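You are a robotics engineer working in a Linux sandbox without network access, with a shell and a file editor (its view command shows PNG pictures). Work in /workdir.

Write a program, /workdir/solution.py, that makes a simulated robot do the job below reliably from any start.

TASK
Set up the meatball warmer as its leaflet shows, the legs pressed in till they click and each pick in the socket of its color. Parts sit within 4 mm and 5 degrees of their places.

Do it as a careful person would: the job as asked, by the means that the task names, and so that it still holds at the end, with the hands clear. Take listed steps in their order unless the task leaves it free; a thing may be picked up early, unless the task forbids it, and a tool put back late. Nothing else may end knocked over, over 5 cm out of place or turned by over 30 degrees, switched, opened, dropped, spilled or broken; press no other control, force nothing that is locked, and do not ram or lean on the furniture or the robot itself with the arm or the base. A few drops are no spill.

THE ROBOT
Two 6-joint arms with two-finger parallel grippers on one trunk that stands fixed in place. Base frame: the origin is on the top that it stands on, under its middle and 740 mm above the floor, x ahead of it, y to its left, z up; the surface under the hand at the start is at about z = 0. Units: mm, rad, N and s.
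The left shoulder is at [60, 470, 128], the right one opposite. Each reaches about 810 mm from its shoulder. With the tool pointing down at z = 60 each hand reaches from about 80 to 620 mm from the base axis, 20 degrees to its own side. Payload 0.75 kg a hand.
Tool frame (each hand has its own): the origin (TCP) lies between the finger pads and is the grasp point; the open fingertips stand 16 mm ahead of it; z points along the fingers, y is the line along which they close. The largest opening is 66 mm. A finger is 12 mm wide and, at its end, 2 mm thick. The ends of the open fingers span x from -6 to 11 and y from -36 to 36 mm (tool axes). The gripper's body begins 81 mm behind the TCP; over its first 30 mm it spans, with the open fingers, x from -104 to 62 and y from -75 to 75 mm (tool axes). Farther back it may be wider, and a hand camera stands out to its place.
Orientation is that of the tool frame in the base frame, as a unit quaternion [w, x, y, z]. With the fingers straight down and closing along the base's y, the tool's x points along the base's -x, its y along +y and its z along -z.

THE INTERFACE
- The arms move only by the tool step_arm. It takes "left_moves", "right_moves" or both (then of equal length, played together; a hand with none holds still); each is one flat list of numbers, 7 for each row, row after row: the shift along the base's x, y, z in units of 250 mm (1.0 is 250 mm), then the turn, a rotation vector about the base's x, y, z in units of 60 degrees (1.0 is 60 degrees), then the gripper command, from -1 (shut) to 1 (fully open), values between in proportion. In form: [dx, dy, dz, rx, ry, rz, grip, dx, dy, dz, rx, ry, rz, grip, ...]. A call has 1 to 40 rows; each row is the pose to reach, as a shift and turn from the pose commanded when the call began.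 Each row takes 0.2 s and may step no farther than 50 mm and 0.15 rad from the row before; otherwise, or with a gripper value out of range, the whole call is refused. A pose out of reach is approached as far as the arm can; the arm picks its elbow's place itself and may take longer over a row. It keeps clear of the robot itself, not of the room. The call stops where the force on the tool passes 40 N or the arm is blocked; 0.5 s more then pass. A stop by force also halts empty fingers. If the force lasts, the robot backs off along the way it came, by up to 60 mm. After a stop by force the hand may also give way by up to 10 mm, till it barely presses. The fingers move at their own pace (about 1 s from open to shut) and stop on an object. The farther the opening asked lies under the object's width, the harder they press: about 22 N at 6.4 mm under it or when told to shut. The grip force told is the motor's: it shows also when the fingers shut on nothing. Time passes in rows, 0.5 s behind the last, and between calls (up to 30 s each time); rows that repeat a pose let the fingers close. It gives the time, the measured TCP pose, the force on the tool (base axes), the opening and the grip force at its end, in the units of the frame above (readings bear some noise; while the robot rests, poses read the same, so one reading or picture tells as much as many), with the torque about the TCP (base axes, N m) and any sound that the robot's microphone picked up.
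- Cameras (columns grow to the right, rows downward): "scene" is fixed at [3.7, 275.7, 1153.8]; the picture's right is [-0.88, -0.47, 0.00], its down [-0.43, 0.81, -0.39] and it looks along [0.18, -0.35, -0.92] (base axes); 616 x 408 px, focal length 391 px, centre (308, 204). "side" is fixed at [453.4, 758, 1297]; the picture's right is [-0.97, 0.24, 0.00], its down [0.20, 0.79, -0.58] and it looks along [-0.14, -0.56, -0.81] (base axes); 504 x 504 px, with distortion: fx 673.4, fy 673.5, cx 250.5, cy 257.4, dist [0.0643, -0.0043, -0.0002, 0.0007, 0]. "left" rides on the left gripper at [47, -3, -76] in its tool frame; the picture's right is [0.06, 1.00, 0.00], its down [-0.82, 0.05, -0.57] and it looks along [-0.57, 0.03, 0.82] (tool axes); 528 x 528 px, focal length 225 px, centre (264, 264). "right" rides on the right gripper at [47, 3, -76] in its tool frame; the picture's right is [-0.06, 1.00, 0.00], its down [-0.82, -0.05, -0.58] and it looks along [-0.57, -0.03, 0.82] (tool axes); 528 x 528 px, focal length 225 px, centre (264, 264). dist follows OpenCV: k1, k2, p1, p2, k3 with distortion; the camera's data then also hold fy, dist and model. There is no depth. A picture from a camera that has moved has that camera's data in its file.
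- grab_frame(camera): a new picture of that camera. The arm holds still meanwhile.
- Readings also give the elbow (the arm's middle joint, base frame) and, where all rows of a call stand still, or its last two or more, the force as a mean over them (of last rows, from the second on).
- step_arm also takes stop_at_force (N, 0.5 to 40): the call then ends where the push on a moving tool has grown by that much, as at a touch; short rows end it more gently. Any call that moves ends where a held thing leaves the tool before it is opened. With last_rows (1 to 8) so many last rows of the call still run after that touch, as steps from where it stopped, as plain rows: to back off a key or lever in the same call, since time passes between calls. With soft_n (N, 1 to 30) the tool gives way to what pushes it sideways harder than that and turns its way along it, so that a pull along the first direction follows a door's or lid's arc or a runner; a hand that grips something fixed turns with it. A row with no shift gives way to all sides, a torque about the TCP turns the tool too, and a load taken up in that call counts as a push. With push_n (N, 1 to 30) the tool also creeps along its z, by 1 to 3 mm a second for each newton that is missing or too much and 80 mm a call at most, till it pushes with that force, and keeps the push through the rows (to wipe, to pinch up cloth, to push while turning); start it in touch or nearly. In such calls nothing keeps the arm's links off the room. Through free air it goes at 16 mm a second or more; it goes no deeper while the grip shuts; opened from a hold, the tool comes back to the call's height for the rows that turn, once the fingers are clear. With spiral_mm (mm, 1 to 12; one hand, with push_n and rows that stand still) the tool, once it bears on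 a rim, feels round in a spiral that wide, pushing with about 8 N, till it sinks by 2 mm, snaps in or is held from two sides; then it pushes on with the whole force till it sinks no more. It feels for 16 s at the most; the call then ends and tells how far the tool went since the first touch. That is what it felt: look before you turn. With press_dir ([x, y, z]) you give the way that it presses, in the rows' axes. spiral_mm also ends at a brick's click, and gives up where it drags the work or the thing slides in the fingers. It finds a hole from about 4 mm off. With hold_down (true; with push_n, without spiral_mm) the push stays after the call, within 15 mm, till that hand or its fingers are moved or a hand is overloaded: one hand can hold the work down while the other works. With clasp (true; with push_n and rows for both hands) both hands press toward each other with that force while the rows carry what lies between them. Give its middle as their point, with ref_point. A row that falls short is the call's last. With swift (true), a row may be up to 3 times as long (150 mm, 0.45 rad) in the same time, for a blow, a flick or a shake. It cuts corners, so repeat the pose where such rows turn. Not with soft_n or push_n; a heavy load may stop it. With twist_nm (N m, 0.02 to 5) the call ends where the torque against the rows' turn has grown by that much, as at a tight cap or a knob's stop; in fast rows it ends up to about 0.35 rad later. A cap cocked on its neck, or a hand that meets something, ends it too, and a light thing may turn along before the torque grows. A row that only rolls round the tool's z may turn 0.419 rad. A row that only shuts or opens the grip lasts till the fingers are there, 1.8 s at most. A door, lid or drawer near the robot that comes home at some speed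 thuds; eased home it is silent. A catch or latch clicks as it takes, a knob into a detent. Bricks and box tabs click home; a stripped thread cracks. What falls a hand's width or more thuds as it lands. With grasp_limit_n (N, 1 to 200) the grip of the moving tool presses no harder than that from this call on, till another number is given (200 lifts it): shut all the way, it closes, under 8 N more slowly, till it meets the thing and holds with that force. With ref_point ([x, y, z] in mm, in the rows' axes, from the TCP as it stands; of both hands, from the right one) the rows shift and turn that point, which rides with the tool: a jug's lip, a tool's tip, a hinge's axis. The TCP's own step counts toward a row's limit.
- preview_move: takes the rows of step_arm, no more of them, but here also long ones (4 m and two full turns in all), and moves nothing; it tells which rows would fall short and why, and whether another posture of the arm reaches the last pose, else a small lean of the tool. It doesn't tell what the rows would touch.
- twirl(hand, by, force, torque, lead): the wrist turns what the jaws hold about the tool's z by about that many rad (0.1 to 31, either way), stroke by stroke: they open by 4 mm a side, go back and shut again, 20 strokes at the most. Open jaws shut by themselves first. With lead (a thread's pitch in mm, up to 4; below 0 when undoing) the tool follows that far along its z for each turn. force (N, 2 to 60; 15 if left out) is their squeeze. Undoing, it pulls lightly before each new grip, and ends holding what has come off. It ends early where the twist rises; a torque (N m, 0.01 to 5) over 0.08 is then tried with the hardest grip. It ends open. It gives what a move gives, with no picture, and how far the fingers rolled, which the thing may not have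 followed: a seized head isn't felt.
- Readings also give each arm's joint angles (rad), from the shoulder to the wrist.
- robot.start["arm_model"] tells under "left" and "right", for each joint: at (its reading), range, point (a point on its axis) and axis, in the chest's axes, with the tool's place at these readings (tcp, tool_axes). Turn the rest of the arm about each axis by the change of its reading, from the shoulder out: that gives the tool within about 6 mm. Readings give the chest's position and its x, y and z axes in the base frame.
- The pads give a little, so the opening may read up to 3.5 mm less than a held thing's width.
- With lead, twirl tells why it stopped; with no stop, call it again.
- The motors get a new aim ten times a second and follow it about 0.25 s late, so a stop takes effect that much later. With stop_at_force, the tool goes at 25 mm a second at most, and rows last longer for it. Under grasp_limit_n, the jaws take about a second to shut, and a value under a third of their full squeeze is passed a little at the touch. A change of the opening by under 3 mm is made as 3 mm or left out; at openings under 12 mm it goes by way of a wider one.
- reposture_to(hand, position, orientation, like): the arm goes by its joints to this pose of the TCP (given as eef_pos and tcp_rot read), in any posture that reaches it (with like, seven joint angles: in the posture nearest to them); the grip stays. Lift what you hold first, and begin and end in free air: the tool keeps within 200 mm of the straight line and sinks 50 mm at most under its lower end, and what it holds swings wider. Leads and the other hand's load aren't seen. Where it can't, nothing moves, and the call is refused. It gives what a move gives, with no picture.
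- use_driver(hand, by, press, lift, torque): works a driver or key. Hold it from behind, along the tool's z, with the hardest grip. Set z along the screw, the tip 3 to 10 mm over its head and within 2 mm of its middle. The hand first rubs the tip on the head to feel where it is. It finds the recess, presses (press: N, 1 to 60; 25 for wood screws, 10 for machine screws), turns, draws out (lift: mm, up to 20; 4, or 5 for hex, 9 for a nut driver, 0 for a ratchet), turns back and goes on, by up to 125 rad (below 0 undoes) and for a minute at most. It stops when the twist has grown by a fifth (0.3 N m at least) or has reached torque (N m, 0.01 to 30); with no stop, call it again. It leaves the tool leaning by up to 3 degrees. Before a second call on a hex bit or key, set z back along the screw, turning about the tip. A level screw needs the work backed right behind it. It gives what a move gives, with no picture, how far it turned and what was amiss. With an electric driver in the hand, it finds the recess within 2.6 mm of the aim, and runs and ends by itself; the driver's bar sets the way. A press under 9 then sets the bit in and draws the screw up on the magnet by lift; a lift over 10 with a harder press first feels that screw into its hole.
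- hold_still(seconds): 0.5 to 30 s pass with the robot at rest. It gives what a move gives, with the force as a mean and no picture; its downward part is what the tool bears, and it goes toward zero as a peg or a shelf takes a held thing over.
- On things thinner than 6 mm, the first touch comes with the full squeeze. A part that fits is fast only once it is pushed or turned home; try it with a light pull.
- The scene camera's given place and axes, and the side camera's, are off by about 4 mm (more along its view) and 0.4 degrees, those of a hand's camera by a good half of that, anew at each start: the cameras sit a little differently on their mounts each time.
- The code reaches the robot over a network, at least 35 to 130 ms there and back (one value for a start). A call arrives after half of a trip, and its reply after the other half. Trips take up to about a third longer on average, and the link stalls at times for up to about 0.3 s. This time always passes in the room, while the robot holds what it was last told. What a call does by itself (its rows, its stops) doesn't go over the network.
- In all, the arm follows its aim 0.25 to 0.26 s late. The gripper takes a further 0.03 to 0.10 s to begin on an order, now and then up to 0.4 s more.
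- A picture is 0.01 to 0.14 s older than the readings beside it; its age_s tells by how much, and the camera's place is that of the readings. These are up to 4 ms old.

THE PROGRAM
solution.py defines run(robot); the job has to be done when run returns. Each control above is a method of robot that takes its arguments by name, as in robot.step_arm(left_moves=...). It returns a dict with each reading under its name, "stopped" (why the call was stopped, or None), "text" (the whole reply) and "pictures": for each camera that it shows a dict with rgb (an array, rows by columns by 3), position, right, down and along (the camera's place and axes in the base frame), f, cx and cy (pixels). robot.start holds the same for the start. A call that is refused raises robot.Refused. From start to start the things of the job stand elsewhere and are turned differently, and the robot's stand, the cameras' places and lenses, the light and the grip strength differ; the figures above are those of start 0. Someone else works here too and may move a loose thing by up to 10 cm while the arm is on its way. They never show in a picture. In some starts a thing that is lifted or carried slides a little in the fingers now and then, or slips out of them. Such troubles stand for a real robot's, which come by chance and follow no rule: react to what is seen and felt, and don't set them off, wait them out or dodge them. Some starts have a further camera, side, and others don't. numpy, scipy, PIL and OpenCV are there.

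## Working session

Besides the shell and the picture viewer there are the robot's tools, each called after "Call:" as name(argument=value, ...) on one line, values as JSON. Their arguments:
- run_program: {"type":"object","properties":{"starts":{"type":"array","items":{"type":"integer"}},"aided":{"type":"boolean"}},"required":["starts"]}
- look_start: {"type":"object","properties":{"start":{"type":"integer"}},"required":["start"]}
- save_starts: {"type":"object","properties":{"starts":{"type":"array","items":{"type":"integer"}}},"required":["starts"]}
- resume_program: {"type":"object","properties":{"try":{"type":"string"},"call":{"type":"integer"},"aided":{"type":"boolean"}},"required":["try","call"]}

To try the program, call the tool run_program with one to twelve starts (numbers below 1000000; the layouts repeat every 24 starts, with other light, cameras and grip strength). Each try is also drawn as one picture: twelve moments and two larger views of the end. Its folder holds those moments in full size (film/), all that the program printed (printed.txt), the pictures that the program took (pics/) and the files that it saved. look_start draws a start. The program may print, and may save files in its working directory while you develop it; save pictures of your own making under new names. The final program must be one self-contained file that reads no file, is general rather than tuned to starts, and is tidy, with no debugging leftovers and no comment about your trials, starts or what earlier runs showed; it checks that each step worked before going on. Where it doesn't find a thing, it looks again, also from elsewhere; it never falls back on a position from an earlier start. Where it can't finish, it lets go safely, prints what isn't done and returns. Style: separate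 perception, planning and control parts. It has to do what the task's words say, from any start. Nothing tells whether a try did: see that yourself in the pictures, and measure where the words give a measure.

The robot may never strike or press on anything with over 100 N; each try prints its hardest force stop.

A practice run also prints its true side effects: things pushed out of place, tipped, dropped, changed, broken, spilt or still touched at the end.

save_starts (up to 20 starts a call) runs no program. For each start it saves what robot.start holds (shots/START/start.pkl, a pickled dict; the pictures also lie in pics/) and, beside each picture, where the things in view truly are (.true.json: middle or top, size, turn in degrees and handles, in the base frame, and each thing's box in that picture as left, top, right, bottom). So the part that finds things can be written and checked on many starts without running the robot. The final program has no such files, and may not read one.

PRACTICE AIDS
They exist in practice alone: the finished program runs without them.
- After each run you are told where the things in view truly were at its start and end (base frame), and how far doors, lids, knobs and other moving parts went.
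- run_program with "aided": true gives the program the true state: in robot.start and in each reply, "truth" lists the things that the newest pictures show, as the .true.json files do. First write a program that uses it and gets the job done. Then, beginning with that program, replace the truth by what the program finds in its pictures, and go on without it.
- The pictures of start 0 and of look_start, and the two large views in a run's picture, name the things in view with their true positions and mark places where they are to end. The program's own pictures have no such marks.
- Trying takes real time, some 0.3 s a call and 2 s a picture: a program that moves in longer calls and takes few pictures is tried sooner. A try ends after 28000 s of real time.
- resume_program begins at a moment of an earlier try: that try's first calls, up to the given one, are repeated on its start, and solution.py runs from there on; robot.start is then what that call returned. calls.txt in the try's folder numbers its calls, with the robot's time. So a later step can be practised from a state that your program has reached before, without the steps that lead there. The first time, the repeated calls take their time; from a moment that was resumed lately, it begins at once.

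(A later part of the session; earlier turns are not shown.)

```bash
cd /workdir; wc -l src/*; ls runs | tail -20; grep -c LAG runs/029_*/trace.txt; grep LAG runs/029_*/trace.txt | head -20
```

```text
   182 src/a_geometry.py
   221 src/b_shapes.py
   325 src/c_vision.py
   423 src/d_scene.py
   354 src/e_planning.py
   135 src/f_control.py
   430 src/g_job.py
  2070 total
fake_start12
fake_start13
fake_start14
fake_start15
fake_start16
fake_start17
fake_start18
fake_start19
fake_start2
fake_start20
fake_start21
fake_start22
fake_start23
fake_start3
fake_start4
fake_start5
fake_start6
fake_start7
fake_start8
fake_start9
runs/029_start3106/trace.txt:5
runs/029_start3107/trace.txt:0
runs/029_start3108/trace.txt:4
runs/029_start3109/trace.txt:3
runs/029_start3110/trace.txt:4
runs/029_start3111/trace.txt:4
runs/029_start3106/trace.txt: 343  495.5       LAG 4.37 7.60
runs/029_start3106/trace.txt: 536  752.1       LAG 4.70 5.61
runs/029_start3106/trace.txt: 568  800.3       LAG 6.21 10.03
runs/029_start3106/trace.txt: 607  858.7       LAG 6.18 16.58
runs/029_start3106/trace.txt: 651  920.2       LAG 7.86 20.92
runs/029_start3108/trace.txt: 525  809.1       LAG 5.83 12.28
runs/029_start3108/trace.txt: 557  863.4       LAG 5.35 10.88
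runs/029_start3108/trace.txt: 596  923.7       LAG 9.24 15.04
runs/029_start3108/trace.txt: 637  986.3       LAG 8.32 21.40
runs/029_start3109/trace.txt: 518  812.6       LAG 6.87 7.30
runs/029_start3109/trace.txt: 593  955.0       LAG 10.90 20.04
runs/029_start3109/trace.txt: 637 1016.9       LAG 6.72 22.86
runs/029_start3110/trace.txt: 496  702.7       LAG 4.74 11.45
runs/029_start3110/trace.txt: 535  760.2       LAG 4.29 5.69
runs/029_start3110/trace.txt: 574  822.3       LAG 10.21 19.09
runs/029_start3110/trace.txt: 615  880.2       LAG 4.74 21.25
runs/029_start3111/trace.txt: 966 2108.2       LAG 7.64 19.17
runs/029_start3111/trace.txt:2089 4346.5       LAG 7.98 34.87
runs/029_start3111/trace.txt:2108 4381.7       LAG 7.56 28.77
runs/029_start3111/trace.txt:2128 4417.9       LAG 5.77 26.94
```

```bash
cd /workdir; cat src/d_scene.py
```

```text
# --------------------------------------------------------------------------------------------
# Perception: what is where
# --------------------------------------------------------------------------------------------

@dataclass(eq=False)
class Colour:
    """Ranges of hue (degrees), saturation and brightness (the board's top has 1)."""
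    name: str
    hue: tuple = (-40, 320)
    saturation: tuple = (0, 1)
    brightness: tuple = (0.4, 9)
    shiny: bool = False

    def fits(self, colours):
        hsv = cv2.cvtColor(colours.reshape(1, -1, 3).astype(np.float32), cv2.COLOR_RGB2HSV)[0]
        hsv[:, 0] = (hsv[:, 0] + 40) % 360 - 40
        low, high = np.array([self.hue, self.saturation, self.brightness]).T
        return ((hsv >= low) & (hsv <= high)).all(1).reshape(colours.shape[:-1])

    def share(self, views, points):
        """For sets of points, the share of their sightings that have this colour; on metal some may be highlights."""
        hits, highlights, seen = 0, 0, 0.25 * points.shape[-2]
        for view in views:
            free, colours = view.free[view.index(view.project(points))] > 0, view.colours(points)
            hits, seen = hits + (self.fits(colours) & free).sum(-1), seen + free.sum(-1)
            if self.shiny:
                highlights = highlights + (WHITE.fits(colours) & free).sum(-1)
        return (hits + np.minimum(highlights, 2 + hits / 2)) / seen


RED = Colour("red", (-12, 11), (0.33, 1))
WHITE = Colour("white", saturation=(0, 0.18), brightness=(1.85, 9))
PALETTE = [RED, Colour("orange", (13, 28), (0.5, 1), (1.2, 9)), Colour("yellow", (37, 60), (0.42, 1)),
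           Colour("green", (95, 145), (0.2, 1)), Colour("blue", (205, 245), (0.25, 1)), WHITE]
BROWN = Colour("brown", (12, 28), (0.56, 1), (0.3, 9))
WAX = Colour("cream", (15, 70), (0.04, 0.25), (1.4, 9))
ENAMEL = Colour("cream", (25, 60), (0.1, 0.38), (0.7, 9))
DARK = Colour("dark", saturation=(0, 0.3), brightness=(0.25, 1.1))
STEEL = replace(DARK, shiny=True)

UPRIGHT = pose()


def lying(height):
    return pose([0, 0, height], rot_y(90 * DEG))


def axis_points(bottom, top):
    return np.c_[np.zeros((9, 2)), np.roll(np.linspace(bottom, top, 9), -4)]


@dataclass(eq=False)
class Kind:
    name: str
    shape: Shape
    symmetry: int          # how many turns about its axis leave it the same; 0 if it is round
    patch: np.ndarray      # points that show its colour
    halo: np.ndarray       # points round them that don't
    rests: tuple           # how it can lie on level ground, the likeliest way first

    def alike(self, frame):
        """The poses that can't be told from this one."""
        return [turned(frame, angle) for angle in np.arange(0, 360, 360 / (self.symmetry or 24)) * DEG]


CUPS = Kind("candle cup", CUP, 0, disc_points(12, (5, 15), 6), disc_points(12, (33,)), (UPRIGHT,))
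TEA_LIGHTS = Kind("tea light", TEA_LIGHT, 0, disc_points(20.6, (6, 14), 6), disc_points(20.6, (28,)), (UPRIGHT,))
LEGS = Kind("leg", LEG, 0, axis_points(16, 52) + np.outer([0, 4, -4] * 3, [0, 1, 0]), disc_points(34, (15,)),
            (UPRIGHT, lying(7.3)))
RINGS = Kind("pot ring", RING, 3, disc_points(9, (51,), 16), disc_points(9, (30, 72)), (UPRIGHT,))
POTS = Kind("pot", POT, 2, disc_points(68, (25, 49)), disc_points(68, (66,)), (UPRIGHT,))
LIDS = Kind("lid", LID, 0, disc_points(12, (40, 53)), disc_points(9, (68,)), (UPRIGHT,))
PICKS = Kind("pick", PICK, 4, axis_points(80, 120), np.r_[disc_points(100, (14,), 6), [[0, 0, 66], [0, 0, 133]]],
             (lying(5.7),))


@dataclass(eq=False)
class Part:
    kind: Kind
    colour: Colour
    frame: np.ndarray = None     # None while its place is not known
    placed: bool = False
    guesses: list = field(default_factory=list)        # poses near which to look for it once it is lost
    false_leads: list = field(default_factory=list)    # points at which a close look has not found it since
    mishaps: Counter = field(default_factory=Counter)  # per grasp

    def __str__(self):
        return f"{self.colour.name} {self.kind.name}" if self.kind is PICKS else self.kind.name

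    @property
    def centre(self):
        return apply(self.frame, self.kind.shape.centre)


TABLE = Shape(boxes=[((-300, -900, -50), (900, 900, 0))])
BOARD_SOLID = Shape(tubes=[(*seat, 24.4, 26.5, BOARD_TOP, 24.3) for seat in CUP_SEATS],
                    boxes=[((*-BOARD_HALF, 0), (*BOARD_HALF, BOARD_TOP))])
SOCKETS = Shape(tubes=BOARD.tubes)
LEG_HOLDER = Shape(tubes=[(0, 0, 4.7, 8.5, 0, 11)])
TRAY_SOLID = Shape(boxes=[((*-TRAY_HALF, 0), (*TRAY_HALF, TRAY_TOP)),
                          ((TRAY_HALF[0] - 6, -TRAY_HALF[1], 0), (*TRAY_HALF, 24))])
# The leaflet and the walls, in the board's frame.
RIGHT_WALL = -624.0
LEAFLET = Shape(boxes=[((200, -215, 0), (350, 215, 480))])
ROBOT_BODY = Shape(tubes=[(0, 0, 0, 60, 0, 900)] + [(x, y, 0, radius, 0, top) for x, y, _ in SHOULDERS.values()
                                                    for radius, top in ((92, 45), (65, 170))])
WALLS = Shape(boxes=[((-900, -900, 0), (900, RIGHT_WALL, 900)), ((380, -900, 0), (900, 900, 900))])
UNSURVEYED = Shape(boxes=[((0, -700, 0), (700, 700, 95))])


def best_fit(fits):
    """Of pairs of a pose and its merit, the best."""
    return max(fits, key=lambda fit: fit[1])


def distinct(shape, frames):
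    """Those frames in which a shape's axis lies clearly otherwise than in all frames given before."""
    given = []
    for frame in frames:
        axis = apply(frame, shape.centre + np.outer([-25, 25], UP))
        if all(np.linalg.norm(axis - other, axis=1).max() > 14 for other in given):
            given.append(axis)
            yield frame


def fit_flat(views, shape, outline, centre, places):
    """The best fit of a level thing, tried at places (x, y, degrees) round a frame."""
    twists = np.c_[places[:, :2], np.zeros((len(places), 3)), places[:, 2] * DEG]
    best = twists[np.argsort(-rough_scores(views, outline, centre, twists))[:12]]
    fits = [refine(views, shape, frame, frame, spread([8, 8, 0.1], [0.01, 0.01, 3]), (3, 2, 2))
            for frame in (centre @ from_twist(twist) for twist in best)]
    return max(fits, key=lambda fit: fit.score)


def find_board(view):
    """The board's rough pose, from a picture of the whole table."""
    return fit_flat([view], BOARD, Shape(BOARD.lines[:4]), pose([330, 0, 0]),
                    grid((-120, 120, 6), (-220, 220, 6), (-12, 13, 3)))


def find_tray(views, board, outward):
    """The tray on one side of the board."""
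    return fit_flat(views, TRAY, TRAY, board @ pose([0, 300 * outward, 0]),
                    grid((-60, 61, 4), (-60, 61, 4), (-8, 9, 1.5)))


def board_grey(views, board):
    """The colour that the board's bare top has in one camera's views."""
    points = apply(board, [[x, y, BOARD_TOP] for x in (-45, -25, 40, 70) for y in (-85, -70, 70, 85)])
    return np.median(np.vstack([(view.colours(points) * view.grey)[view.sees(points)] for view in views]), axis=0)


def socket_colours(views, board):
    """Which colour of the palette each pick socket has."""
    tops = [apply(board, disc_points(PICK_SOCKET_TOP, (6.5,)) + [*seat, 0]) for seat in PICK_SEATS]
    shares = np.array([colour.share(views, np.array(tops)) for colour in PALETTE])
    return {PALETTE[row]: PICK_SEATS[column] for row, column in zip(*linear_sum_assignment(-shares))}


class Scene:
    """What is known of the table."""
    PLACES = grid((40, 600, 4), (-640, 640, 4))
    LEAST_MERIT, GOOD_MERIT, SURE_MERIT, CLEAR_MERIT = 0.3, 0.4, 0.52, 0.55

    def __init__(self, calibration):
        self.calibration = calibration
        self.trays = []
        self.holders = []      # on the tray, where the legs stood
        self.parts = ([Part(POTS, ENAMEL), Part(LIDS, RED), Part(RINGS, DARK)]
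                      + [Part(kind, colour) for kind, colour in [(CUPS, BROWN), (TEA_LIGHTS, WAX)] * 2]
                      + [Part(LEGS, STEEL) for _ in LEG_SEATS] + [Part(PICKS, colour) for colour in PALETTE])

    @property
    def board(self):
        return self.calibration.board()

    def others(self, without=None):
        return [(part.kind.shape, part.frame) for part in self.parts
                if part is not without and part.frame is not None]

    def supports(self, without=None):
        """All that a part may come to lie on, but for the table."""
        return ([(BOARD_SOLID, self.board), (SOCKETS, self.board)] + [(TRAY_SOLID, tray) for tray in self.trays]
                + [(LEG_HOLDER, holder) for holder in self.holders] + self.others(without))

    def obstacles(self, without=None):
        room = [(LEAFLET, self.board), (WALLS, self.board), (TABLE, pose()), (ROBOT_BODY, pose())]
        return room + self.supports(without) + ([] if self.trays else [(UNSURVEYED, pose())])

    def ground(self, places):
        """The height of the table, a tray or the board at these places."""
        heights = np.zeros(len(places))
        for frame, half, top in [(self.board, BOARD_HALF, BOARD_TOP)] + [(t, TRAY_HALF, TRAY_TOP) for t in self.trays]:
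            heights[(np.abs((places - frame[:2, 3]) @ frame[:2, :2]) < half).all(1)] = top
        return heights

    def on_the_flat(self, kind, frame, margin):
        """Whether a part is wholly over the table or wholly over a tray."""
        outline = apply(frame, kind.shape.skin)[:, :2]
        heights = self.ground(np.vstack([outline + step for step in spread_round(margin, 4)]))
        return heights.min() == heights.max() < BOARD_TOP

    def at_rest(self, kind, frame):
        """The nearest pose in which a part lies level on the ground."""
        up, rest = max(((option[:3, :3] @ rest[2, :3], rest) for option in kind.alike(frame) for rest in kind.rests),
                       key=lambda option: option[0][2])
        mark = apply(frame, kind.patch[0])
        height = self.ground(mark[None, :2])[0] + apply(rest, kind.patch[0])[2]
        return pose([*mark[:2], height], swing(up, UP)) @ shifted(frame, -mark)

    def settled(self, part, frame, reach, step):
        """The poses in which a level part would lie lowest on what is under it, at each of the places near by."""
        shape = part.kind.shape
        middle = apply(frame, shape.centre)
        half = reach + shape.radius + 4
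        tops = np.zeros((int(half) + 2,) * 2)        # a height map, in cells of 2 mm
        for thing, where in self.supports(part):
            points = apply(where, thing.surface) - [*middle[:2], 0]
            points = points[np.abs(points[:, :2]).max(1) < half]
            np.maximum.at(tops, tuple(((points[:, :2] + half) / 2).astype(int).T), points[:, 2])
        tops = cv2.morphologyEx(tops, cv2.MORPH_CLOSE, np.ones((3, 3)))
        tilts = Rotation.from_rotvec(grid((-42, 43, 3), (-42, 43, 3), (0, 1, 1)) * DEG).as_matrix()
        body = np.r_[shape.skin, np.random.default_rng(0).permutation(shape.surface)[:500]]
        body = (apply(frame, body) - middle) @ tilts.transpose(0, 2, 1)
        cells = ((body[..., :2] + half) / 2).astype(int) @ [len(tops), 1]
        frames = []
        for shift in grid(*[(-reach, reach + 1, step)] * 2):
            heights = (tops.take(cells + int(shift // 2 @ [len(tops), 1])) - body[..., 2]).max(1)
            frames.append(pose([*(middle[:2] + shift), heights.min()], tilts[heights.argmin()])
                          @ shifted(frame, -middle))
        return frames

    def register(self, view, held=()):
        """Corrects the pose of a view from over the board by what it shows of the board."""
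        view.blockers = self.others() + list(held)
        fit = track([view], BOARD, self.board, spread(0.7, 0.2), tries=400, starts=2,
                    pivot=inverse(self.board) @ view.tool)
        if fit.score > 0.4:
            view.correct(self.board @ inverse(fit.frame))

    def measure(self, part, views, frame, doubt, pivot=None):
        """Fits a part near a pose; gives the fitted pose and the share of its edges that showed.

        The doubt is about the pivot, or else about the part's centre in the base's axes.
        """
        self._block(views, part)
        shape = part.kind.shape
        fit = track(views, shape, frame, doubt, tries=800, starts=2,
                    pivot=pose(shape.centre, frame[:3, :3].T) if pivot is None else pivot)
        return fit.frame, fit.score

    def identify(self, part, views, rough):
        """Like measure, for a part whose pose is known only roughly; a fallen leg is tried both ways round."""
        fits = [self._fit_widely(part, views, rough)]
        if part.kind is LEGS and tilt_of(fits[0][0]) > 1:
            fits.append(self._fit_widely(part, views, fits[0][0] @ LEG_END_FOR_END))
        return best_fit(fits)

    def follow_in_hand(self, part, view, frame, pads, by_tip):
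        """Like measure, for a part that may have slid between the fingers' pads or turned about them."""
        def pivoted(x, y):
            return pads @ pose(axes=rotation([x * DEG, y * DEG, 0])) @ inverse(pads) @ frame

        def fitted(seed, shift, turn):
            return self.measure(part, [view], seed, spread(shift, turn), inverse(seed) @ pads)

        # A pick turns in line with the camera, where only its tip shows by how much.
        pitch = 0.3 if part.kind is PICKS else 6
        if by_tip and view.sees(frame[None, :3, 3])[0]:
            tip = tip_pixel(view, frame)
            frame = min((pivoted(0, turn) for turn in np.arange(-30, 30, 0.25)),
                        key=lambda option: np.linalg.norm(view.project(option[:3, 3]) - tip))
        kept = fitted(frame, [0.7, 0.4, 0.7], [0.8, min(pitch, 1.2), 0.8])
        slid = [] if by_tip else [fitted(frame, [3, 0.6, 3], [2, pitch, 2])]
        if part.kind is not PICKS and max(kept[1], slid[0][1]) < self.GOOD_MERIT:
            seeds = [pivoted(*turn) for turn in grid((-30, 31, 6), (-30, 31, 6))]
            slid += [fitted(seed, 3, 4) for seed in self._likeliest(part.kind.shape, [view], seeds)[:4]]
        return best_fit([kept] + [fit for fit in slid if fit[1] > max(kept[1] + 0.04, self.GOOD_MERIT)])

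    def search(self, part, views, rests):
        """Looks for a part all over the table; gives its pose, or None."""
        return self._best_of(part, views, self._suspects(part, views, self.PLACES, rests))

    def search_round(self, part, views, point):
        """Looks for a part that was moved from a point or fell there; gives its pose, or None."""
        places = point[:2] + grid((-140, 141, 4), (-140, 141, 4))
        return self._best_of(part, views, chain(part.guesses, self._suspects(part, views, places, part.kind.rests),
                                                self._tumbled(part, views, point)), point)

    def still_there(self, part, views):
        """Whether a part shows where it is thought to be; true also where it is out of sight."""
        views = self.showing(part, views, part.frame)
        return not views or self.measure(part, views, part.frame, spread(1.2, 1.2))[1] > self.LEAST_MERIT

    def refresh(self, views, beside):
        """Looks for the loose parts beside one, if they are no longer where they were."""
        for part in self.parts:
            if (part is not beside and not part.placed and part.frame is not None
                    and np.linalg.norm(part.centre - beside.centre) < 200 and not self.still_there(part, views)):
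                frame = self.search_round(part, views, part.centre)
                part.frame = part.frame if frame is None else frame

    def recognises(self, part, views, frame, merit):
        """Whether a fit from nearby is truly the part; any straight edge fits half of a fallen leg."""
        least = self.CLEAR_MERIT if part.kind is LEGS and tilt_of(frame) > 0.3 else self.GOOD_MERIT
        return merit > least and self.colour_share(part, views, frame, merit) > 0.2

    def colour_share(self, part, views, frame, merit):
        """How much of a part shows its colour, as far as that is needed to tell what it is."""
        if part.kind is PICKS:
            least = float(tilt_of(frame) < 1)      # the sides of a standing pick are too shaded to tell
        else:
            least = 0.5 * (merit > self.CLEAR_MERIT or part.colour.shiny and tilt_of(frame) > 0.3)
        return max(least, part.colour.share(views, apply(frame, part.kind.patch)))

    def showing(self, part, views, frame):
        """The views that have a good part of it in sight from nearby, the nearest first."""
        def distance(view):
            return np.linalg.norm(points[0] - view.camera[:3, 3])

        self._block(views, part)
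        points = apply(frame, part.kind.patch)
        return sorted((view for view in views if distance(view) < 480 and view.sees(points).mean() > 0.5), key=distance)

    def _fit_widely(self, part, views, rough):
        """The best fit near a pose, leaning on something or level."""
        kind, shape = part.kind, part.kind.shape
        turn = 5 if shape.radius > 50 else 7
        leans = np.array([np.r_[0, 0, 0, *lean, 0] for lean in spread_round(2.5 * turn * DEG, 8)])
        seeds = [rough @ from_twist(twist) for twist in about(pose(shape.centre), leans)]
        self._block(views, part)
        seeds = [rough] + self._likeliest(shape, views, seeds)[:2]
        frame, merit = best_fit(self.measure(part, views, seed, spread(3.5, turn)) for seed in seeds)
        if not self.on_the_flat(kind, frame, 5):
            seeds = self._likeliest(shape, views, self.settled(part, self.at_rest(kind, frame), 2, 2))[:2]
            leaning = [self.measure(part, views, seed, spread(2, 3)) for seed in seeds]
            frame, merit = best_fit([(frame, merit)] + leaning)
        if kind.symmetry and tilt_of(frame) < 1:
            half = np.pi / kind.symmetry
            frame = max((turned(frame, angle) for angle in np.arange(-half, half, 3 * DEG)),
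                        key=lambda option: rough_scores(views, shape, option, np.zeros((1, 6)))[0])
            frame, merit = self.measure(part, views, frame, spread(2, 2))
        if tilt_of(frame) > 1 or self.on_the_flat(kind, frame, 1):
            doubt = spread([3, 3, 0.7], [0.05, 0.05, turn])
            level, level_merit = best_fit(self.measure(part, views, self.at_rest(kind, seed), doubt)
                                          for seed in (rough, frame))
            if level_merit > merit - 0.08:
                return self.at_rest(kind, level), level_merit
        return frame, merit

    def _block(self, views, part):
        for view in views:
            view.blockers = self.others(part) + [(SOCKETS, self.board)]

    def _vacant(self, part, frame):
        """Whether the part could be there, without reaching into anything."""
        points = apply(frame, np.r_[part.kind.patch, part.kind.shape.skin])
        centre = apply(frame, part.kind.shape.centre)
        return all((shape.distance(apply(inverse(other), points)) < -depth).mean() < 0.08
                   and np.linalg.norm(apply(other, shape.centre) - centre) > 5
                   for things, depth in ((self.others(part), 1.5), (self.obstacles(part), 6))
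                   for shape, other in things)

    def _best_of(self, part, views, candidates, point=None):
        """The pose that shows best, if any does; those far from the point or on a false lead count for less."""
        found = [(None, 0)]
        for rough in candidates:
            near = self.showing(part, views, rough)[:4]
            frame, merit = self.identify(part, near, rough) if near else (rough, 0)
            centre = apply(frame, part.kind.shape.centre)
            merit *= (min(1, len(self.showing(part, views, frame)) / 2)
                      * np.sqrt(self.colour_share(part, near, frame, merit))
                      * 0.75**sum(np.linalg.norm(centre - lead) < 15 for lead in part.false_leads))
            if merit > self.LEAST_MERIT and self._vacant(part, frame):
                if merit > self.SURE_MERIT and self.on_the_flat(part.kind, frame, 1):
                    return frame
                found.append((frame, merit * (1 if point is None else 1 - np.linalg.norm(centre - point) / 400)))
        return best_fit(found)[0]

    def _suspects(self, part, views, places, rests):
        """The poses on level ground at which the part's colour and edges show best."""
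        for rest in rests:
            options = sorted(self._colour_spots(part, views, places, rest), key=lambda option: -option[1])
            options = list(islice(((frame, contrast) for frame, contrast in options if contrast > 0.15
                                   and self._vacant(part, frame) and self.showing(part, views, frame)), 30))
            if options:
                yield from islice(distinct(part.kind.shape, self._likeliest(part.kind.shape, views, *zip(*options))), 4)

    def _colour_spots(self, part, views, places, rest):
        """Poses at which the part's colour stands out from what is round it, each with that contrast."""
        patch, halo = apply(rest, part.kind.patch), apply(rest, part.kind.halo)
        marks = np.c_[places, self.ground(places) + patch[0, 2]]
        marks = marks[part.colour.share(views, marks[:, None]) > 0.3]
        for shape, frame in self.obstacles(part):
            marks = marks[shape.distance(apply(inverse(frame), marks)) > 24 * (shape is LEAFLET)]
        headings = np.arange(0, 360, 360 if rest is UPRIGHT else 15) * DEG
        for angle in headings if len(marks) else []:
            inside, outside = (marks[:, None] + (points - patch[0]) @ rot_z(angle).T for points in (patch, halo))
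            contrast = part.colour.share(views, inside) - 0.6 * part.colour.share(views, outside)
            for _ in range(4 + 36 // len(headings)):
                best = contrast.argmax()
                yield pose(marks[best], rot_z(angle)) @ shifted(rest, -patch[0]), contrast[best]
                contrast[np.linalg.norm(marks - marks[best], axis=1) < 16] = -1

    def _tumbled(self, part, views, point):
        """The likeliest poses of a part that has come to lie on the things round a point."""
        kind, rest = part.kind, part.kind.rests[-1]
        centred = shifted(rest, -apply(rest, kind.shape.centre))
        headings = np.arange(0, 360 / (kind.symmetry or 24) if rest is UPRIGHT else 360, 15) * DEG
        frames = np.array([frame for angle in headings
                           for frame in self.settled(part, pose(point, rot_z(angle)) @ centred, 60, 6)])
        shares = part.colour.share(views, np.array([apply(frame, kind.patch) for frame in frames]))
        best = np.argsort(-shares)[:min(2500, (shares > 0.4).sum())]
        yield from islice(distinct(kind.shape, self._likeliest(kind.shape, views, frames[best], shares[best], 50)), 5)

    @staticmethod
    def _likeliest(shape, views, frames, weights=1, tries=200):
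        """The frames, in the order of how well the shape lies on edges near them."""
        twists = about(pose(shape.centre), np.random.default_rng(0).normal(size=(tries, 6)) @ spread(3, 5)**0.5)
        scores = np.array([rough_scores(views, shape, frame, twists).max() for frame in frames]) * weights
        return [frames[index] for index in np.argsort(-scores)]
```

```bash
cd /workdir; cat src/g_job.py
```

```text
# --------------------------------------------------------------------------------------------
# The job
# --------------------------------------------------------------------------------------------

PADS = pose([3, 0, 10])      # in the tool's frame


@dataclass
class Load:
    """A part in the fingers."""
    part: Part
    grasp: Grasp
    frame: np.ndarray        # in the tool's frame
    origin: np.ndarray       # where it was taken from


class Job:
    ATTEMPTS = 10
    CRUISING_HEIGHT = 110.0
    PRESS_LIMIT = 33.0
    LEEWAY = 6.0             # how far the hand's padded model may reach into things

    def __init__(self, robot):
        self.robot = robot
        self.calibration = Calibration({side: inverse(reading_pose(robot.start, side))
                                        @ camera_pose(robot.start["pictures"][side]) for side in SIDES})
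        self.arms = {side: Arm(robot, side, self.calibration) for side in SIDES}
        self.scene = Scene(self.calibration)
        self.planner = Planner(self.scene, self.calibration, self.arms)
        self.arm = self.arms["right"]      # the one at work; the other is parked
        self.grasp = None                  # from when the fingers go down to a part until they are clear again
        self.load = None
        self.greys = {side: np.ones(3) for side in SIDES}
        self.sockets = {}
        self.seats = {}

    # ---- getting about

    def travel(self, ends, rest=1, beyond=None):
        """Goes to the first of these tool poses that it can get to and, later, on to the pose beyond it."""
        arm, load = self.arm, self.load
        spheres = loaded_spheres(arm.width, load.part.kind.shape, load.frame) if load else hand_spheres(arm.width)
        obstacles = self.planner.obstacles(arm.side)
        for index, end in enumerate(ends[:24]):
            onward = [straight(end, beyond[index])] if beyond else []
            floor = (end[2, 3] - 15 if load else self.CRUISING_HEIGHT) * (flat_distance(arm.tool, end) > 110)
            for strokes in islice(self.planner.routes(arm.side, arm.tool, end, spheres, obstacles, floor), 0, 9, 3):
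                verdict = arm.preview(strokes + onward)
                if "short" not in verdict:
                    arm.follow(strokes, Arm.CARRYING if load else Arm.FAST, rest)
                    return index
                if "no clear posture" in verdict:
                    break
        raise NoWay(f"the {arm.side} arm finds no way")

    def park(self):
        self.travel([pose([x, 440 * OUTWARD[self.arm.side], z], DOWN) for x, z in ((290, 230), (330, 270))], rest=0)

    def use(self, side):
        if side != self.arm.side:
            self.park()
            self.arm = self.arms[side]

    def sides_for(self, point):
        """Both arms, the one first that is handier for a point."""
        return sorted(SIDES, key=lambda side: np.linalg.norm(point - SHOULDERS[side]) - 230 * (side == self.arm.side))

    # ---- looking

    def look(self):
        arm = self.arm
        view = self.calibration.view(arm.side, take_picture(self.robot, arm.side), arm.width)
        view.grey = self.greys[arm.side]
        if flat_distance(view.tool, self.scene.board) < 200:
            held = [(self.load.part.kind.shape, view.tool @ self.load.frame)] if self.load else []
            self.scene.register(view, held)
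        return view

    def tour(self, stops):
        """Shows points to the hand camera and pauses at each; stops are (point, distance, yaw, lean)."""
        side = self.arm.side
        if self.arm.opening < MAX_OPENING:
            self.arm.grip(MAX_OPENING)
        for target, distance, yaw, lean in stops:
            wanted = tool_axes(heading(target - SHOULDERS[side]) + yaw * DEG, lean * DEG)
            try:
                self.travel(self.planner.viewpoints(side, target, distance, self.planner.obstacles(side),
                                                    lambda tool: 3 * np.linalg.norm(tool[:3, :3] - wanted)))
            except NoWay:
                continue
            yield

    def spot_board(self, camera):
        self.calibration.expect_board(find_board(View(take_picture(self.robot, camera))).frame)

    def learn_from_board(self, scale):
        """Takes pictures all round the board and learns the arm's errors; gives them if the board showed."""
        arm, calibration, pictures, readings = self.arm, self.calibration, [], []
        target = apply(self.scene.board, [0, 20 * OUTWARD[arm.side], 20])
        stops = (290, 0, 15), (220, -60, 0), (200, -60, 40), (240, 0, 55), (190, 0, 20), (260, 60, 40), (200, 80, 10)
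        for _ in self.tour((target, distance * scale, yaw, lean) for distance, yaw, lean in stops):
            pictures.append(take_picture(self.robot, arm.side))
            readings.append(reading_pose(arm.reading, arm.side))
        if pictures:
            calibration.fit_mount(arm.side, pictures, readings)
        found = sum(calibration.learn(calibration.view(arm.side, picture, arm.width)) for picture in pictures)
        return pictures if found >= 4 else []

    def calibrate(self):
        """Calibrates the arm at work, from farther off if the board does not show; gives views of the board."""
        arm, fixed_cameras = self.arm, sorted(set(self.robot.start["pictures"]) - set(SIDES))
        for scale, camera in zip((1, 1.2, 1.4), cycle(fixed_cameras)):
            views = [self.calibration.view(arm.side, picture, arm.width) for picture in self.learn_from_board(scale)]
            if views:
                self.greys[arm.side] = board_grey(views, self.scene.board)
                for view in views:
                    view.grey = self.greys[arm.side]
                return views
            self.park()
            if not self.calibration.sightings:
                self.spot_board(camera)
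        raise Trouble(f"the {arm.side} camera does not find the board")

    def survey(self, thorough=False):
        """Views of the arm's side of the table; a thorough survey takes in the middle and the rim as well."""
        stops = [(420, 230, 30), (280, 220, 30), (150, 260, 0), (140, 340, 30), (210, 460, 0), (300, 430, 0),
                 (430, 430, 0)]
        if thorough:
            stops += [(540, 400, 0), (500, 150, -30), (380, 60, 0), (260, 60, 30), (170, 70, 0)]
        outward = OUTWARD[self.arm.side]
        return [self.look() for _ in self.tour((np.array([x, y * outward, 10]), 290, yaw * outward, 5)
                                               for x, y, yaw in stops)]

    def inspect(self, target, distance):
        """Views of a point from two sides."""
        for side in self.sides_for(target):
            self.use(side)
            views = [self.look() for _ in self.tour((target, distance, yaw, 25) for yaw in (-40, 40))]
            if views:
                return views
        raise NoWay("no arm gets to a viewpoint")

    def prepare(self):
        """Calibrates both arms and finds the sockets' colours, the trays and the parts."""
        self.spot_board("scene")
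        views = {}
        for side in SIDES:
            self.use(side)
            views[side] = self.calibrate()
        self.sockets = socket_colours(views["left"] + views["right"], self.scene.board)
        for side in SIDES:
            self.use(side)
            views[side] = self.survey()
        self.scene.trays = [find_tray(views[side], self.scene.board, OUTWARD[side]).frame for side in SIDES]
        for part in self.scene.parts:
            side = "left" if part.kind in (POTS, LIDS, RINGS) else "right"
            part.frame = self.scene.search(part, views[side], part.kind.rests[:1])
            if part.kind is LEGS and part.frame is not None:
                self.scene.holders.append(part.frame)

    def hunt(self, part):
        """Searches for a lost part: first round the places where it is guessed, then all over the table."""
        for guess in part.guesses:
            point = apply(guess, part.kind.shape.centre)
            part.frame = self.scene.search_round(part, self.inspect(point, 270), point)
            if part.frame is not None:
                return
        views = []
        for side in (self.arm.side, OTHER_SIDE[self.arm.side]):
            self.use(side)
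            views += self.survey(thorough=True)
            part.frame = self.scene.search(part, views, part.kind.rests)
            if part.frame is not None:
                return
        raise Trouble(f"the {part} is nowhere to be seen")

    def locate(self, part):
        """Measures a part from nearby, after a search if it is not where it was; gives the views."""
        for _ in range(3):
            if part.frame is None:
                self.hunt(part)
            views = self.inspect(part.centre, 135 + part.kind.shape.radius)
            frame, merit = self.scene.identify(part, views, part.frame)
            if self.scene.recognises(part, views, frame, merit):
                part.frame, part.guesses, part.false_leads = frame, [], []
                self.scene.refresh(views, part)
                return views
            part.false_leads.append(part.centre)
            part.frame, part.guesses = None, part.guesses or [part.frame]
        raise Trouble(f"the {part} is not seen clearly")

    def measure_load(self, by_tip=False):
        """Makes sure that the part is still in the fingers and looks how it lies there; gives the view."""
        load = self.load
        if not self.grips():
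            raise Trouble(f"the {load.part} has slipped out")
        view = self.look()
        frame, merit = self.scene.follow_in_hand(load.part, view, view.tool @ load.frame, view.tool @ PADS, by_tip)
        if merit > Scene.LEAST_MERIT:
            load.frame = inverse(view.tool) @ frame
        return view

    # ---- taking and putting

    def grab(self, part, moves, views):
        """Closes the fingers on a part in the first of these ways that there is a route to."""
        arm = self.arm
        try:
            move = moves[self.travel([move.hover for move in moves],
                                     beyond=[move.start @ move.grasp.tool for move in moves])]
        except NoWay:
            part.mishaps.update({move.grasp for move in moves})
            raise
        grasp, view = move.grasp, self.look()
        seen, _ = self.scene.measure(part, views + [view], move.start, spread([1.5, 1.5, 0.7], [0.3, 0.3, 2]))
        if self.scene.measure(part, [view], seen, spread(0.7, 0.7))[1] < Scene.LEAST_MERIT:
            raise Trouble(f"the {part} has been moved")
        part.frame, self.grasp = seen, grasp
        tool = inverse(view.correction) @ seen @ grasp.tool
        try:
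            arm.grip(grasp.opening)
            arm.home_in(shifted(tool, way_up(tool) * 7), way_up(tool), PADS[:3, 3], min(1.2, grasp.margin / 3))
            arm.go(shifted(tool, way_up(tool) * 2.5))
            arm.go(tool)
            arm.grip(0)
            if not self.grips():
                raise Trouble(f"the fingers missed the {part}")
        except Trouble:
            part.mishaps[grasp] += 1
            raise
        frame = inverse(view.correction @ arm.tool) @ seen
        frame[1, 3] = inverse(grasp.tool)[1, 3]
        return Load(part, grasp, frame, seen)

    def grips(self):
        return -4.5 < self.arm.width - self.grasp.width < 2.5 and self.arm.width > 0.3

    def take(self, part, moves, views):
        self.load, part.frame = self.grab(part, moves, views), None
        self.arm.go(raised(self.arm.tool, 20))
        self.measure_load()

    def let_go(self):
        arm, grasp = self.arm, self.grasp
        self.load = None
        with suppress(Trouble):      # the move is cut short if the part leaves the fingers
            arm.relax()
        arm.grip(max(grasp.opening, arm.width + 4))
        arm.go(shifted(arm.tool, way_up(arm.tool) * (grasp.hover + 15)))
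        self.grasp = None

    def tool_for(self, seat, goal):
        """The tool's pose with the part in the fingers at a goal, or None if the hand has no room there.

        On a stopover, a part that has turned in the fingers may be left to turn back as it meets the ground.
        """
        load = self.load
        tools = [goal @ inverse(load.frame)] + [goal @ load.grasp.tool] * (not seat.final)
        gaps = clearance(tools, hand_spheres(self.arm.width), self.scene.obstacles(load.part))
        return next((tool for tool, gap in zip(tools, gaps) if gap > -self.LEEWAY), None)

    def carry(self, seat, heights):
        """Brings the part in the fingers over a seat, at the first height in reach; gives its pose in the seat."""
        arm, load = self.arm, self.load
        held = replace(load.grasp, tool=inverse(load.frame))
        options = (self.planner.handholds(arm.side, load.part, seat.frame, held)
                   or self.planner.handholds(arm.side, load.part, seat.frame, load.grasp))
        goals = [goal for _, goal in options[:8] if self.tool_for(seat, goal) is not None]
        if flat_distance(arm.tool @ load.frame, seat.frame) < 20:
            goals.sort(key=lambda goal: np.linalg.norm(goal - arm.tool @ load.frame))
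        return goals[self.travel([raised(self.tool_for(seat, goal), seat.depth + height)
                                  for height in heights for goal in goals]) % len(goals)]

    def put(self, seat):
        """Sets the part in the fingers down on a seat."""
        arm, load = self.arm, self.load
        part = load.part
        # A single camera judges depth least well, so later tries aim a little nearer or farther.
        for aside in (0, 0, 0.9, -0.9, 1.8, -1.8):
            if part.kind.shape.radius > 50:      # a long part that has turned in the fingers needs more room
                self.carry(seat, (55, 35, 16))
                self.measure_load(by_tip=part.kind is PICKS and seat.final and not load.grasp.blind)
            goal = self.carry(seat, (16,))
            view = self.measure_load()
            seated = self.tool_for(seat, goal)
            if seated is None:
                continue
            seated = shifted(inverse(view.correction) @ seated, aside * np.cross(seated[:3, 1], UP))
            arm.home_in(raised(seated, seat.depth + 3), UP, load.frame[:3, 3], 0.6)
            if self.lower(raised(seated, seat.proud), seat.depth + 3 - seat.proud, 2.5 if seat.final else 7):
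                part.frame = goal
                self.let_go()
                return
            arm.go(raised(seated, seat.depth + 16))
        raise Trouble(f"the {part} does not go into its place")

    def lower(self, seated, start, tolerance):
        """Sinks the tool from a height over a pose; tells whether it got near enough."""
        for height in [*np.linspace(start, -1.2, int(start / 4.5) + 2)[1:], -4.5]:
            self.arm.go(raised(seated, height), touching=True)
            gap = self.arm.tool[2, 3] - seated[2, 3]
            if height < 0 and gap < tolerance:
                return True
            if gap > height + tolerance + 4:
                break
        return False

    def press(self, part, seat, moves, views):
        """Pushes a part that stands in its seat home; tells whether it clicked."""
        arm, standing = self.arm, self.grab(part, moves, views).origin
        upright = pose(seat.frame[:3, 3], levelled(standing)[:3, :3])
        home = upright @ inverse(standing) @ arm.tool
        with suppress(Trouble):      # a stop by force ends the push as well
            for depth in range(0, 46, 3):
                arm.go(raised(home, -depth), touching=True)
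                if arm.heard_click or arm.push > self.PRESS_LIMIT:
                    break
        clicked, part.frame = arm.heard_click, upright
        self.let_go()
        return clicked

    def recover(self, seat):
        """Gets the hand empty and clear after trouble on the way to a seat."""
        arm, load = self.arm, self.load
        if load:
            load.part.mishaps[load.grasp] += 1
            arm.grip(0)
            if self.grips():
                self.set_aside()
        if self.load:
            fallen = arm.tool @ load.frame
            near = [frame for frame in (seat.frame, load.origin) if flat_distance(frame, fallen) < 40]
            load.part.guesses = near + [self.scene.at_rest(load.part.kind, fallen)]
        if self.grasp:
            self.let_go()

    def set_aside(self):
        """Puts the part in the fingers back where it was or, failing that, on a free place."""
        def seats():
            yield Seat(load.origin, depth=12)
            yield from self.planner.stopovers(load.part, (self.arm.side, [load.grasp]))

        load = self.load
        for seat in seats():
            if self.load:
                with suppress(Trouble):
                    self.put(seat)
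                    return

    # ---- the steps

    def advance(self, part, seat):
        """Looks at a part and does the next thing that it needs; tells whether it is in its seat."""
        views = self.locate(part)
        error = seat.error(part.kind, part.frame)
        if error < 1 and not seat.proud:
            return True
        pressing = seat.proud and error < 3
        side, moves, target = self.planner.plan(part, seat, self.arm.side, PRESS_GRASPS if pressing else None)
        if side != self.arm.side:
            self.use(side)
            views = []
        if pressing:
            sunk = part.frame[2, 3] < seat.frame[2, 3] + seat.proud / 2
            return self.press(part, seat, moves, views) or sunk
        self.take(part, moves, views)
        self.put(target)
        return False

    def assemble(self, part, seat):
        """Brings a part into its seat and makes sure that it is there."""
        self.seats[part], part.placed = seat, False
        for _ in range(self.ATTEMPTS):
            try:
                if self.advance(part, seat):
                    part.placed = True
                    return
            except Trouble as trouble:
                print(f"Trying again, as {trouble}.")
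                with suppress(Trouble):
                    self.recover(seat)
        raise Trouble(f"the {part} does not get into its place")

    def fit(self, kind, place, height, depth, proud=0.0, colour=None):
        """Assembles the next part of a kind at a place on the board; gives where it came to sit."""
        part = next(part for part in self.scene.parts
                    if part.kind is kind and part not in self.seats and colour in (None, part.colour))
        self.assemble(part, Seat(self.scene.board @ pose([*place, height]), depth, proud))
        return apply(inverse(self.scene.board), part.frame[:3, 3])[:2]

    def review(self):
        """Looks over the finished warmer from both sides and sets right what has shifted on top of it."""
        views = []
        for side in (self.arm.side, OTHER_SIDE[self.arm.side]):
            self.use(side)
            views += self.inspect(apply(self.scene.board, [0, 80 * OUTWARD[side], 120]), 230)
        for part, seat in list(self.seats.items()):
            if part.placed and part.kind in (LIDS, PICKS) and not self.scene.still_there(part, views):
                with suppress(Trouble):
                    self.assemble(part, seat)

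    def set_up(self):
        """The leaflet's steps."""
        for cup in [self.fit(CUPS, place, 21, 3.3) for place in CUP_SEATS]:
            self.fit(TEA_LIGHTS, cup, 25.3, 9.3)
        for place in sorted(LEG_SEATS, key=lambda place: -place[1]):
            self.fit(LEGS, place, 22.3, 12, proud=2)
        ring = self.fit(RINGS, (0, 0), 84.8, 8)
        # Aiming halfway back to the middle keeps the offsets in the stack from adding up.
        pot = self.fit(POTS, ring / 2, 86.4, 9)
        self.fit(LIDS, pot / 2, 148.4, 7)
        for colour, place in sorted(self.sockets.items(), key=lambda socket: (-socket[1][1], -socket[1][0])):
            with suppress(Trouble):
                self.fit(PICKS, place, 21.7, 26.8, colour=colour)
        self.review()


def run(robot):
    job = Job(robot)
    try:
        job.prepare()
        job.set_up()
    except Trouble as trouble:
        print(f"Stopping, as {trouble}.")
    with suppress(Trouble):
        job.park()
    missing = [str(part) for part in job.scene.parts if not part.placed]
    print(f"Not done, as not in place: {', '.join(missing)}." if missing else "The warmer is set up.")
```

```bash
cd /workdir; cat src/f_control.py; grep -n "LAG" wrap.py hooks.py
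```

```text
# --------------------------------------------------------------------------------------------
# Control
# --------------------------------------------------------------------------------------------

def reading_pose(reading, side):
    w, x, y, z = reading[f"{side}_tcp_rot"]
    return pose(reading[f"{side}_eef_pos"], Rotation.from_quat([x, y, z, w]).as_matrix())


def take_picture(robot, camera):
    return robot.grab_frame(camera=camera)["pictures"][camera]


class Arm:
    """Moves one tool to true poses, in spite of the friction and the sag of its joints.

    Friction makes each joint trail its aim by a fixed slack, so the aim is put ahead by that much
    whenever a joint has to move. What remains is taken up by reckoning the aim anew from the readings.
    """
    SAG = np.array([0, 0.45, 0.45, 0, 0, 0]) * DEG
    LEAST_MOVE = 0.04 * DEG
    MOST_LAG = 8.0
    FAST, CARRYING, SLOW = (34, 0.12), (24, 0.09), (5, 0.03)

    def __init__(self, robot, side, calibration):
        self.robot, self.side, self.calibration = robot, side, calibration
        self.reading = robot.start
        self.aim = self.joints + self.SAG
        self.opening = MAX_OPENING

    @property
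    def joints(self):
        return solve_joints(self.side, reading_pose(self.reading, self.side))

    @property
    def tool(self):
        return self.calibration.tool(self.side, self.joints)

    @property
    def width(self):
        return self.reading[f"{self.side}_width"]

    @property
    def push(self):
        return np.linalg.norm(self.reading[f"{self.side}_force"])

    @property
    def heard_click(self):
        return any(sound in str(self.reading.get("heard")) for sound in ("snap", "click"))

    def slack(self, joints):
        reach = np.linalg.norm((forward(self.side, joints)[:3, 3] - SHOULDERS[self.side])[:2])
        return np.array([0.12, np.clip(0.0014 * reach, 0.3, 0.75), 0.36, 0.13, 0.15, 0.14]) * DEG

    def follow(self, strokes, pace, rest=0, touching=False):
        """Runs along strokes; touching says that the tool may be held back at their end."""
        tools = [tool for stroke in strokes for tool in waypoints(stroke, *pace)]
        aims, moved, lead = self._aims(tools)
        self._play(aims + aims[-1:] * rest)
        if not touching:
            joints, slack = self.joints, self.slack(self.joints)
            reckoned = np.where(moved, joints + lead, np.clip(self.aim, joints - slack, joints + slack))
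            self.aim = self.aim + (1 if len(aims) > 5 else 0.7) * (reckoned - self.aim)

    def go(self, tool, touching=False):
        self.follow([straight(self.tool, tool)], self.SLOW, touching=touching)

    def home_in(self, target, way, point, tolerance):
        """Comes down a line to a pose in shrinking steps, till a point of the tool is near enough to the line."""
        for attempt in range(3):
            if attempt or (self.tool[:3, 3] - target[:3, 3]) @ way > 12:
                self.go(shifted(target, way * (8 + 3 * attempt)))
            for height in (4, 2.4, 1.4, 0.6, 0, -0.4):
                self.go(shifted(target, way * height))
                if (self.tool[:3, 3] - target[:3, 3]) @ way > height + self.MOST_LAG:
                    raise Trouble(f"the {self.side} hand meets something on its way down")
                miss = np.linalg.norm(np.cross(apply(self.tool, point) - apply(target, point), way))
                if height < 3 and miss < tolerance:
                    return
            if miss < 1.6 * tolerance:
                return

    def relax(self):
        """Ends any push of the tool on what it touches."""
        self._play([self.joints])

    def grip(self, opening):
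        self.opening = min(opening, MAX_OPENING)
        self._play([self.aim])

    def preview(self, strokes):
        """What the robot says about following these strokes."""
        tools = [tool for stroke in strokes for tool in waypoints(stroke, 80, 0.4)] or [self.tool]
        try:
            return self.robot.preview_move(**self._rows([self.calibration.joints(self.side, tool)
                                                         for tool in tools[-40:]]))["text"]
        except self.robot.Refused:
            return ""

    def _aims(self, tools):
        anchor = self.joints
        lead, moved, aims = self.aim - anchor, np.zeros(6, bool), [self.aim]
        for tool in tools:
            goal = self.calibration.joints(self.side, tool)
            moves = np.abs(goal - anchor) > self.LEAST_MOVE
            lead = np.where(moves, np.sign(goal - anchor) * self.slack(goal), lead)
            anchor, moved = np.where(moves, goal, anchor), moved | moves
            steps = steps_between(self._commanded(aims[-1]), self._commanded(anchor + lead), 46, 0.14)
            aims += list(np.linspace(aims[-1], anchor + lead, int(steps) + 2)[1:])
        return aims[1:] or aims, moved, lead

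    def _commanded(self, aim):
        return forward(self.side, aim - self.SAG)

    def _rows(self, aims):
        start, turn, rows = self._commanded(self.aim), np.zeros(3), []
        for tool in map(self._commanded, aims):
            before, turn = turn, rotation_vector(tool[:3, :3] @ start[:3, :3].T)
            if np.linalg.norm(turn - before) > np.pi:      # past half a turn: keep on the same way round
                turn -= 2 * np.pi * unit(turn)
            rows += [*(tool[:3, 3] - start[:3, 3]) / 250, *turn / (60 * DEG), 2 * self.opening / MAX_OPENING - 1]
        return {f"{self.side}_moves": [float(value) for value in rows]}

    def _play(self, aims):
        for batch in np.array_split(aims, (len(aims) + 39) // 40):
            try:
                self.reading = self.robot.step_arm(**self._rows(batch))
            except self.robot.Refused as refusal:
                raise Trouble(f"the {self.side} arm refused a move ({refusal})") from refusal
            self.aim = batch[-1]
            if self.reading["stopped"] or "out of reach" in self.reading["text"]:
                self.aim = self.joints + self.SAG
                raise Trouble(f"the {self.side} arm was stopped ({self.reading['stopped'] or 'out of reach'})")
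hooks.py:41:    if lag>4 and not touching: trace('      LAG',float(lag),float(s.push))
```

```bash
cd /workdir; sed -n 30,48p hooks.py; grep -n -B6 -A4 "LAG 7.86" runs/029_start3106/trace.txt | cut -c1-170; grep -n -B6 -A4 "LAG 10.90" runs/029_start3109/trace.txt | cut -c1-170
```

```text
_hook(Job,'lower',lambda r,n,s,t,*a: trace('    lower',r,n,apply(s.arm.tool,s.load.frame[:3,3])-apply(t,s.load.frame[:3,3]),'F',np.array(s.arm.reading[s.arm.side+'_force'])))
_hook(Job,'press',lambda r,n,s,*a: trace('    PRESS',r,n))
_hook(Job,'put',lambda r,n,s,seat: trace('  PUT'))
_hook(Job,'advance',lambda *a: 0)
_hook(Job,'recover',lambda r,n,s,seat: trace('  RECOVERED',n))
_hook(Job,'review',lambda r,n,s: trace('REVIEWED',n))
_hook(Job,'assemble',lambda r,n,s,p,seat: trace('DONE',p,float(seat.error(p.kind,p.frame))))

_go=Arm.go
def _going(s,tool,touching=False):
    _go(s,tool,touching); lag=s.tool[2,3]-tool[2,3]
    if lag>4 and not touching: trace('      LAG',float(lag),float(s.push))
Arm.go=_going
_DUMP=[]
_m=Scene.measure
def _measure(s,p,V,f,d,pivot=None):
    r=_m(s,p,V,f,d,pivot)
    if not _NOW.get('quiet'): _dump(s,p,V,f,d,pivot,r)
    return r
341- 638  905.4       register [ 0.1 -0.   0. ] [ 0. -0. -0.]
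342- 638  905.4       measure lid 1 merit 0.83 moved [-0.  0.  0.] [ 0.  0. -0.]
343- 638  905.4       measure lid 1 merit 0.83 moved [-0.  0.  0.] [ 0.  0. -0.]
344- 638  905.4     load [-1.7  0.4 -1.2 -0.  -0.  -0.2] width 26.90 q [-1.1  0.5  0.9 -0.   1.3  0. ]
345- 645  912.0     home_in 7 [ 0.8  0.2 -2.8] [0.  0.1 0.1]
346- 648  914.9     lower True 3 [-1.  -0.7  2.2] F [  9.3 -20.    3.1]
347: 651  920.2       LAG 7.86 20.92
348- 651  920.2   PUT
349- 655  923.7       register [-0.1 -0.  -0.2] [ 0.  0. -0.]
350- 658  927.6       register [-0.1 -0.1  0.2] [-0.  -0.  -0.1]
351- 658  927.6       measure lid 2 merit 0.85 moved [-0.8  0.   0.2] [-0.1 -0.   5.3]
296- 583  941.2       register [-0.  -0.1  0.2] [ 0.  -0.1  0. ]
297- 583  941.2       measure pot 1 merit 0.60 moved [ 0.  -0.  -0.1] [-0.  -0.   0.2]
298- 583  941.2       measure pot 1 merit 0.60 moved [ 0.  -0.  -0.1] [-0.  -0.1  1. ]
299- 583  941.2     load [-0.3  0.8 -0.3 -0.7  0.7  0.4] width 2.50 q [-1.   0.5  1.  -0.   1.3 -0.2]
300- 587  945.4     home_in 4 [0.3 0.4 3.7] [-0.  -0.1  0.2]
301- 590  949.0     lower True 3 [ 1.4 -0.8  0.9] F [ 6.4 -8.4  3.9]
302: 593  955.0       LAG 10.90 20.04
303- 593  955.0   PUT
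304- 597  959.6       register [-0.1 -0.2 -0. ] [-0.1 -0.  -0. ]
305- 600  963.6       register [-0.1 -0.2 -0.4] [ 0.1 -0.  -0. ]
306- 600  963.6       measure pot 2 merit 0.76 moved [ 1.8 -0.7 -0.1] [-0.  -0.1 -0.6]
```

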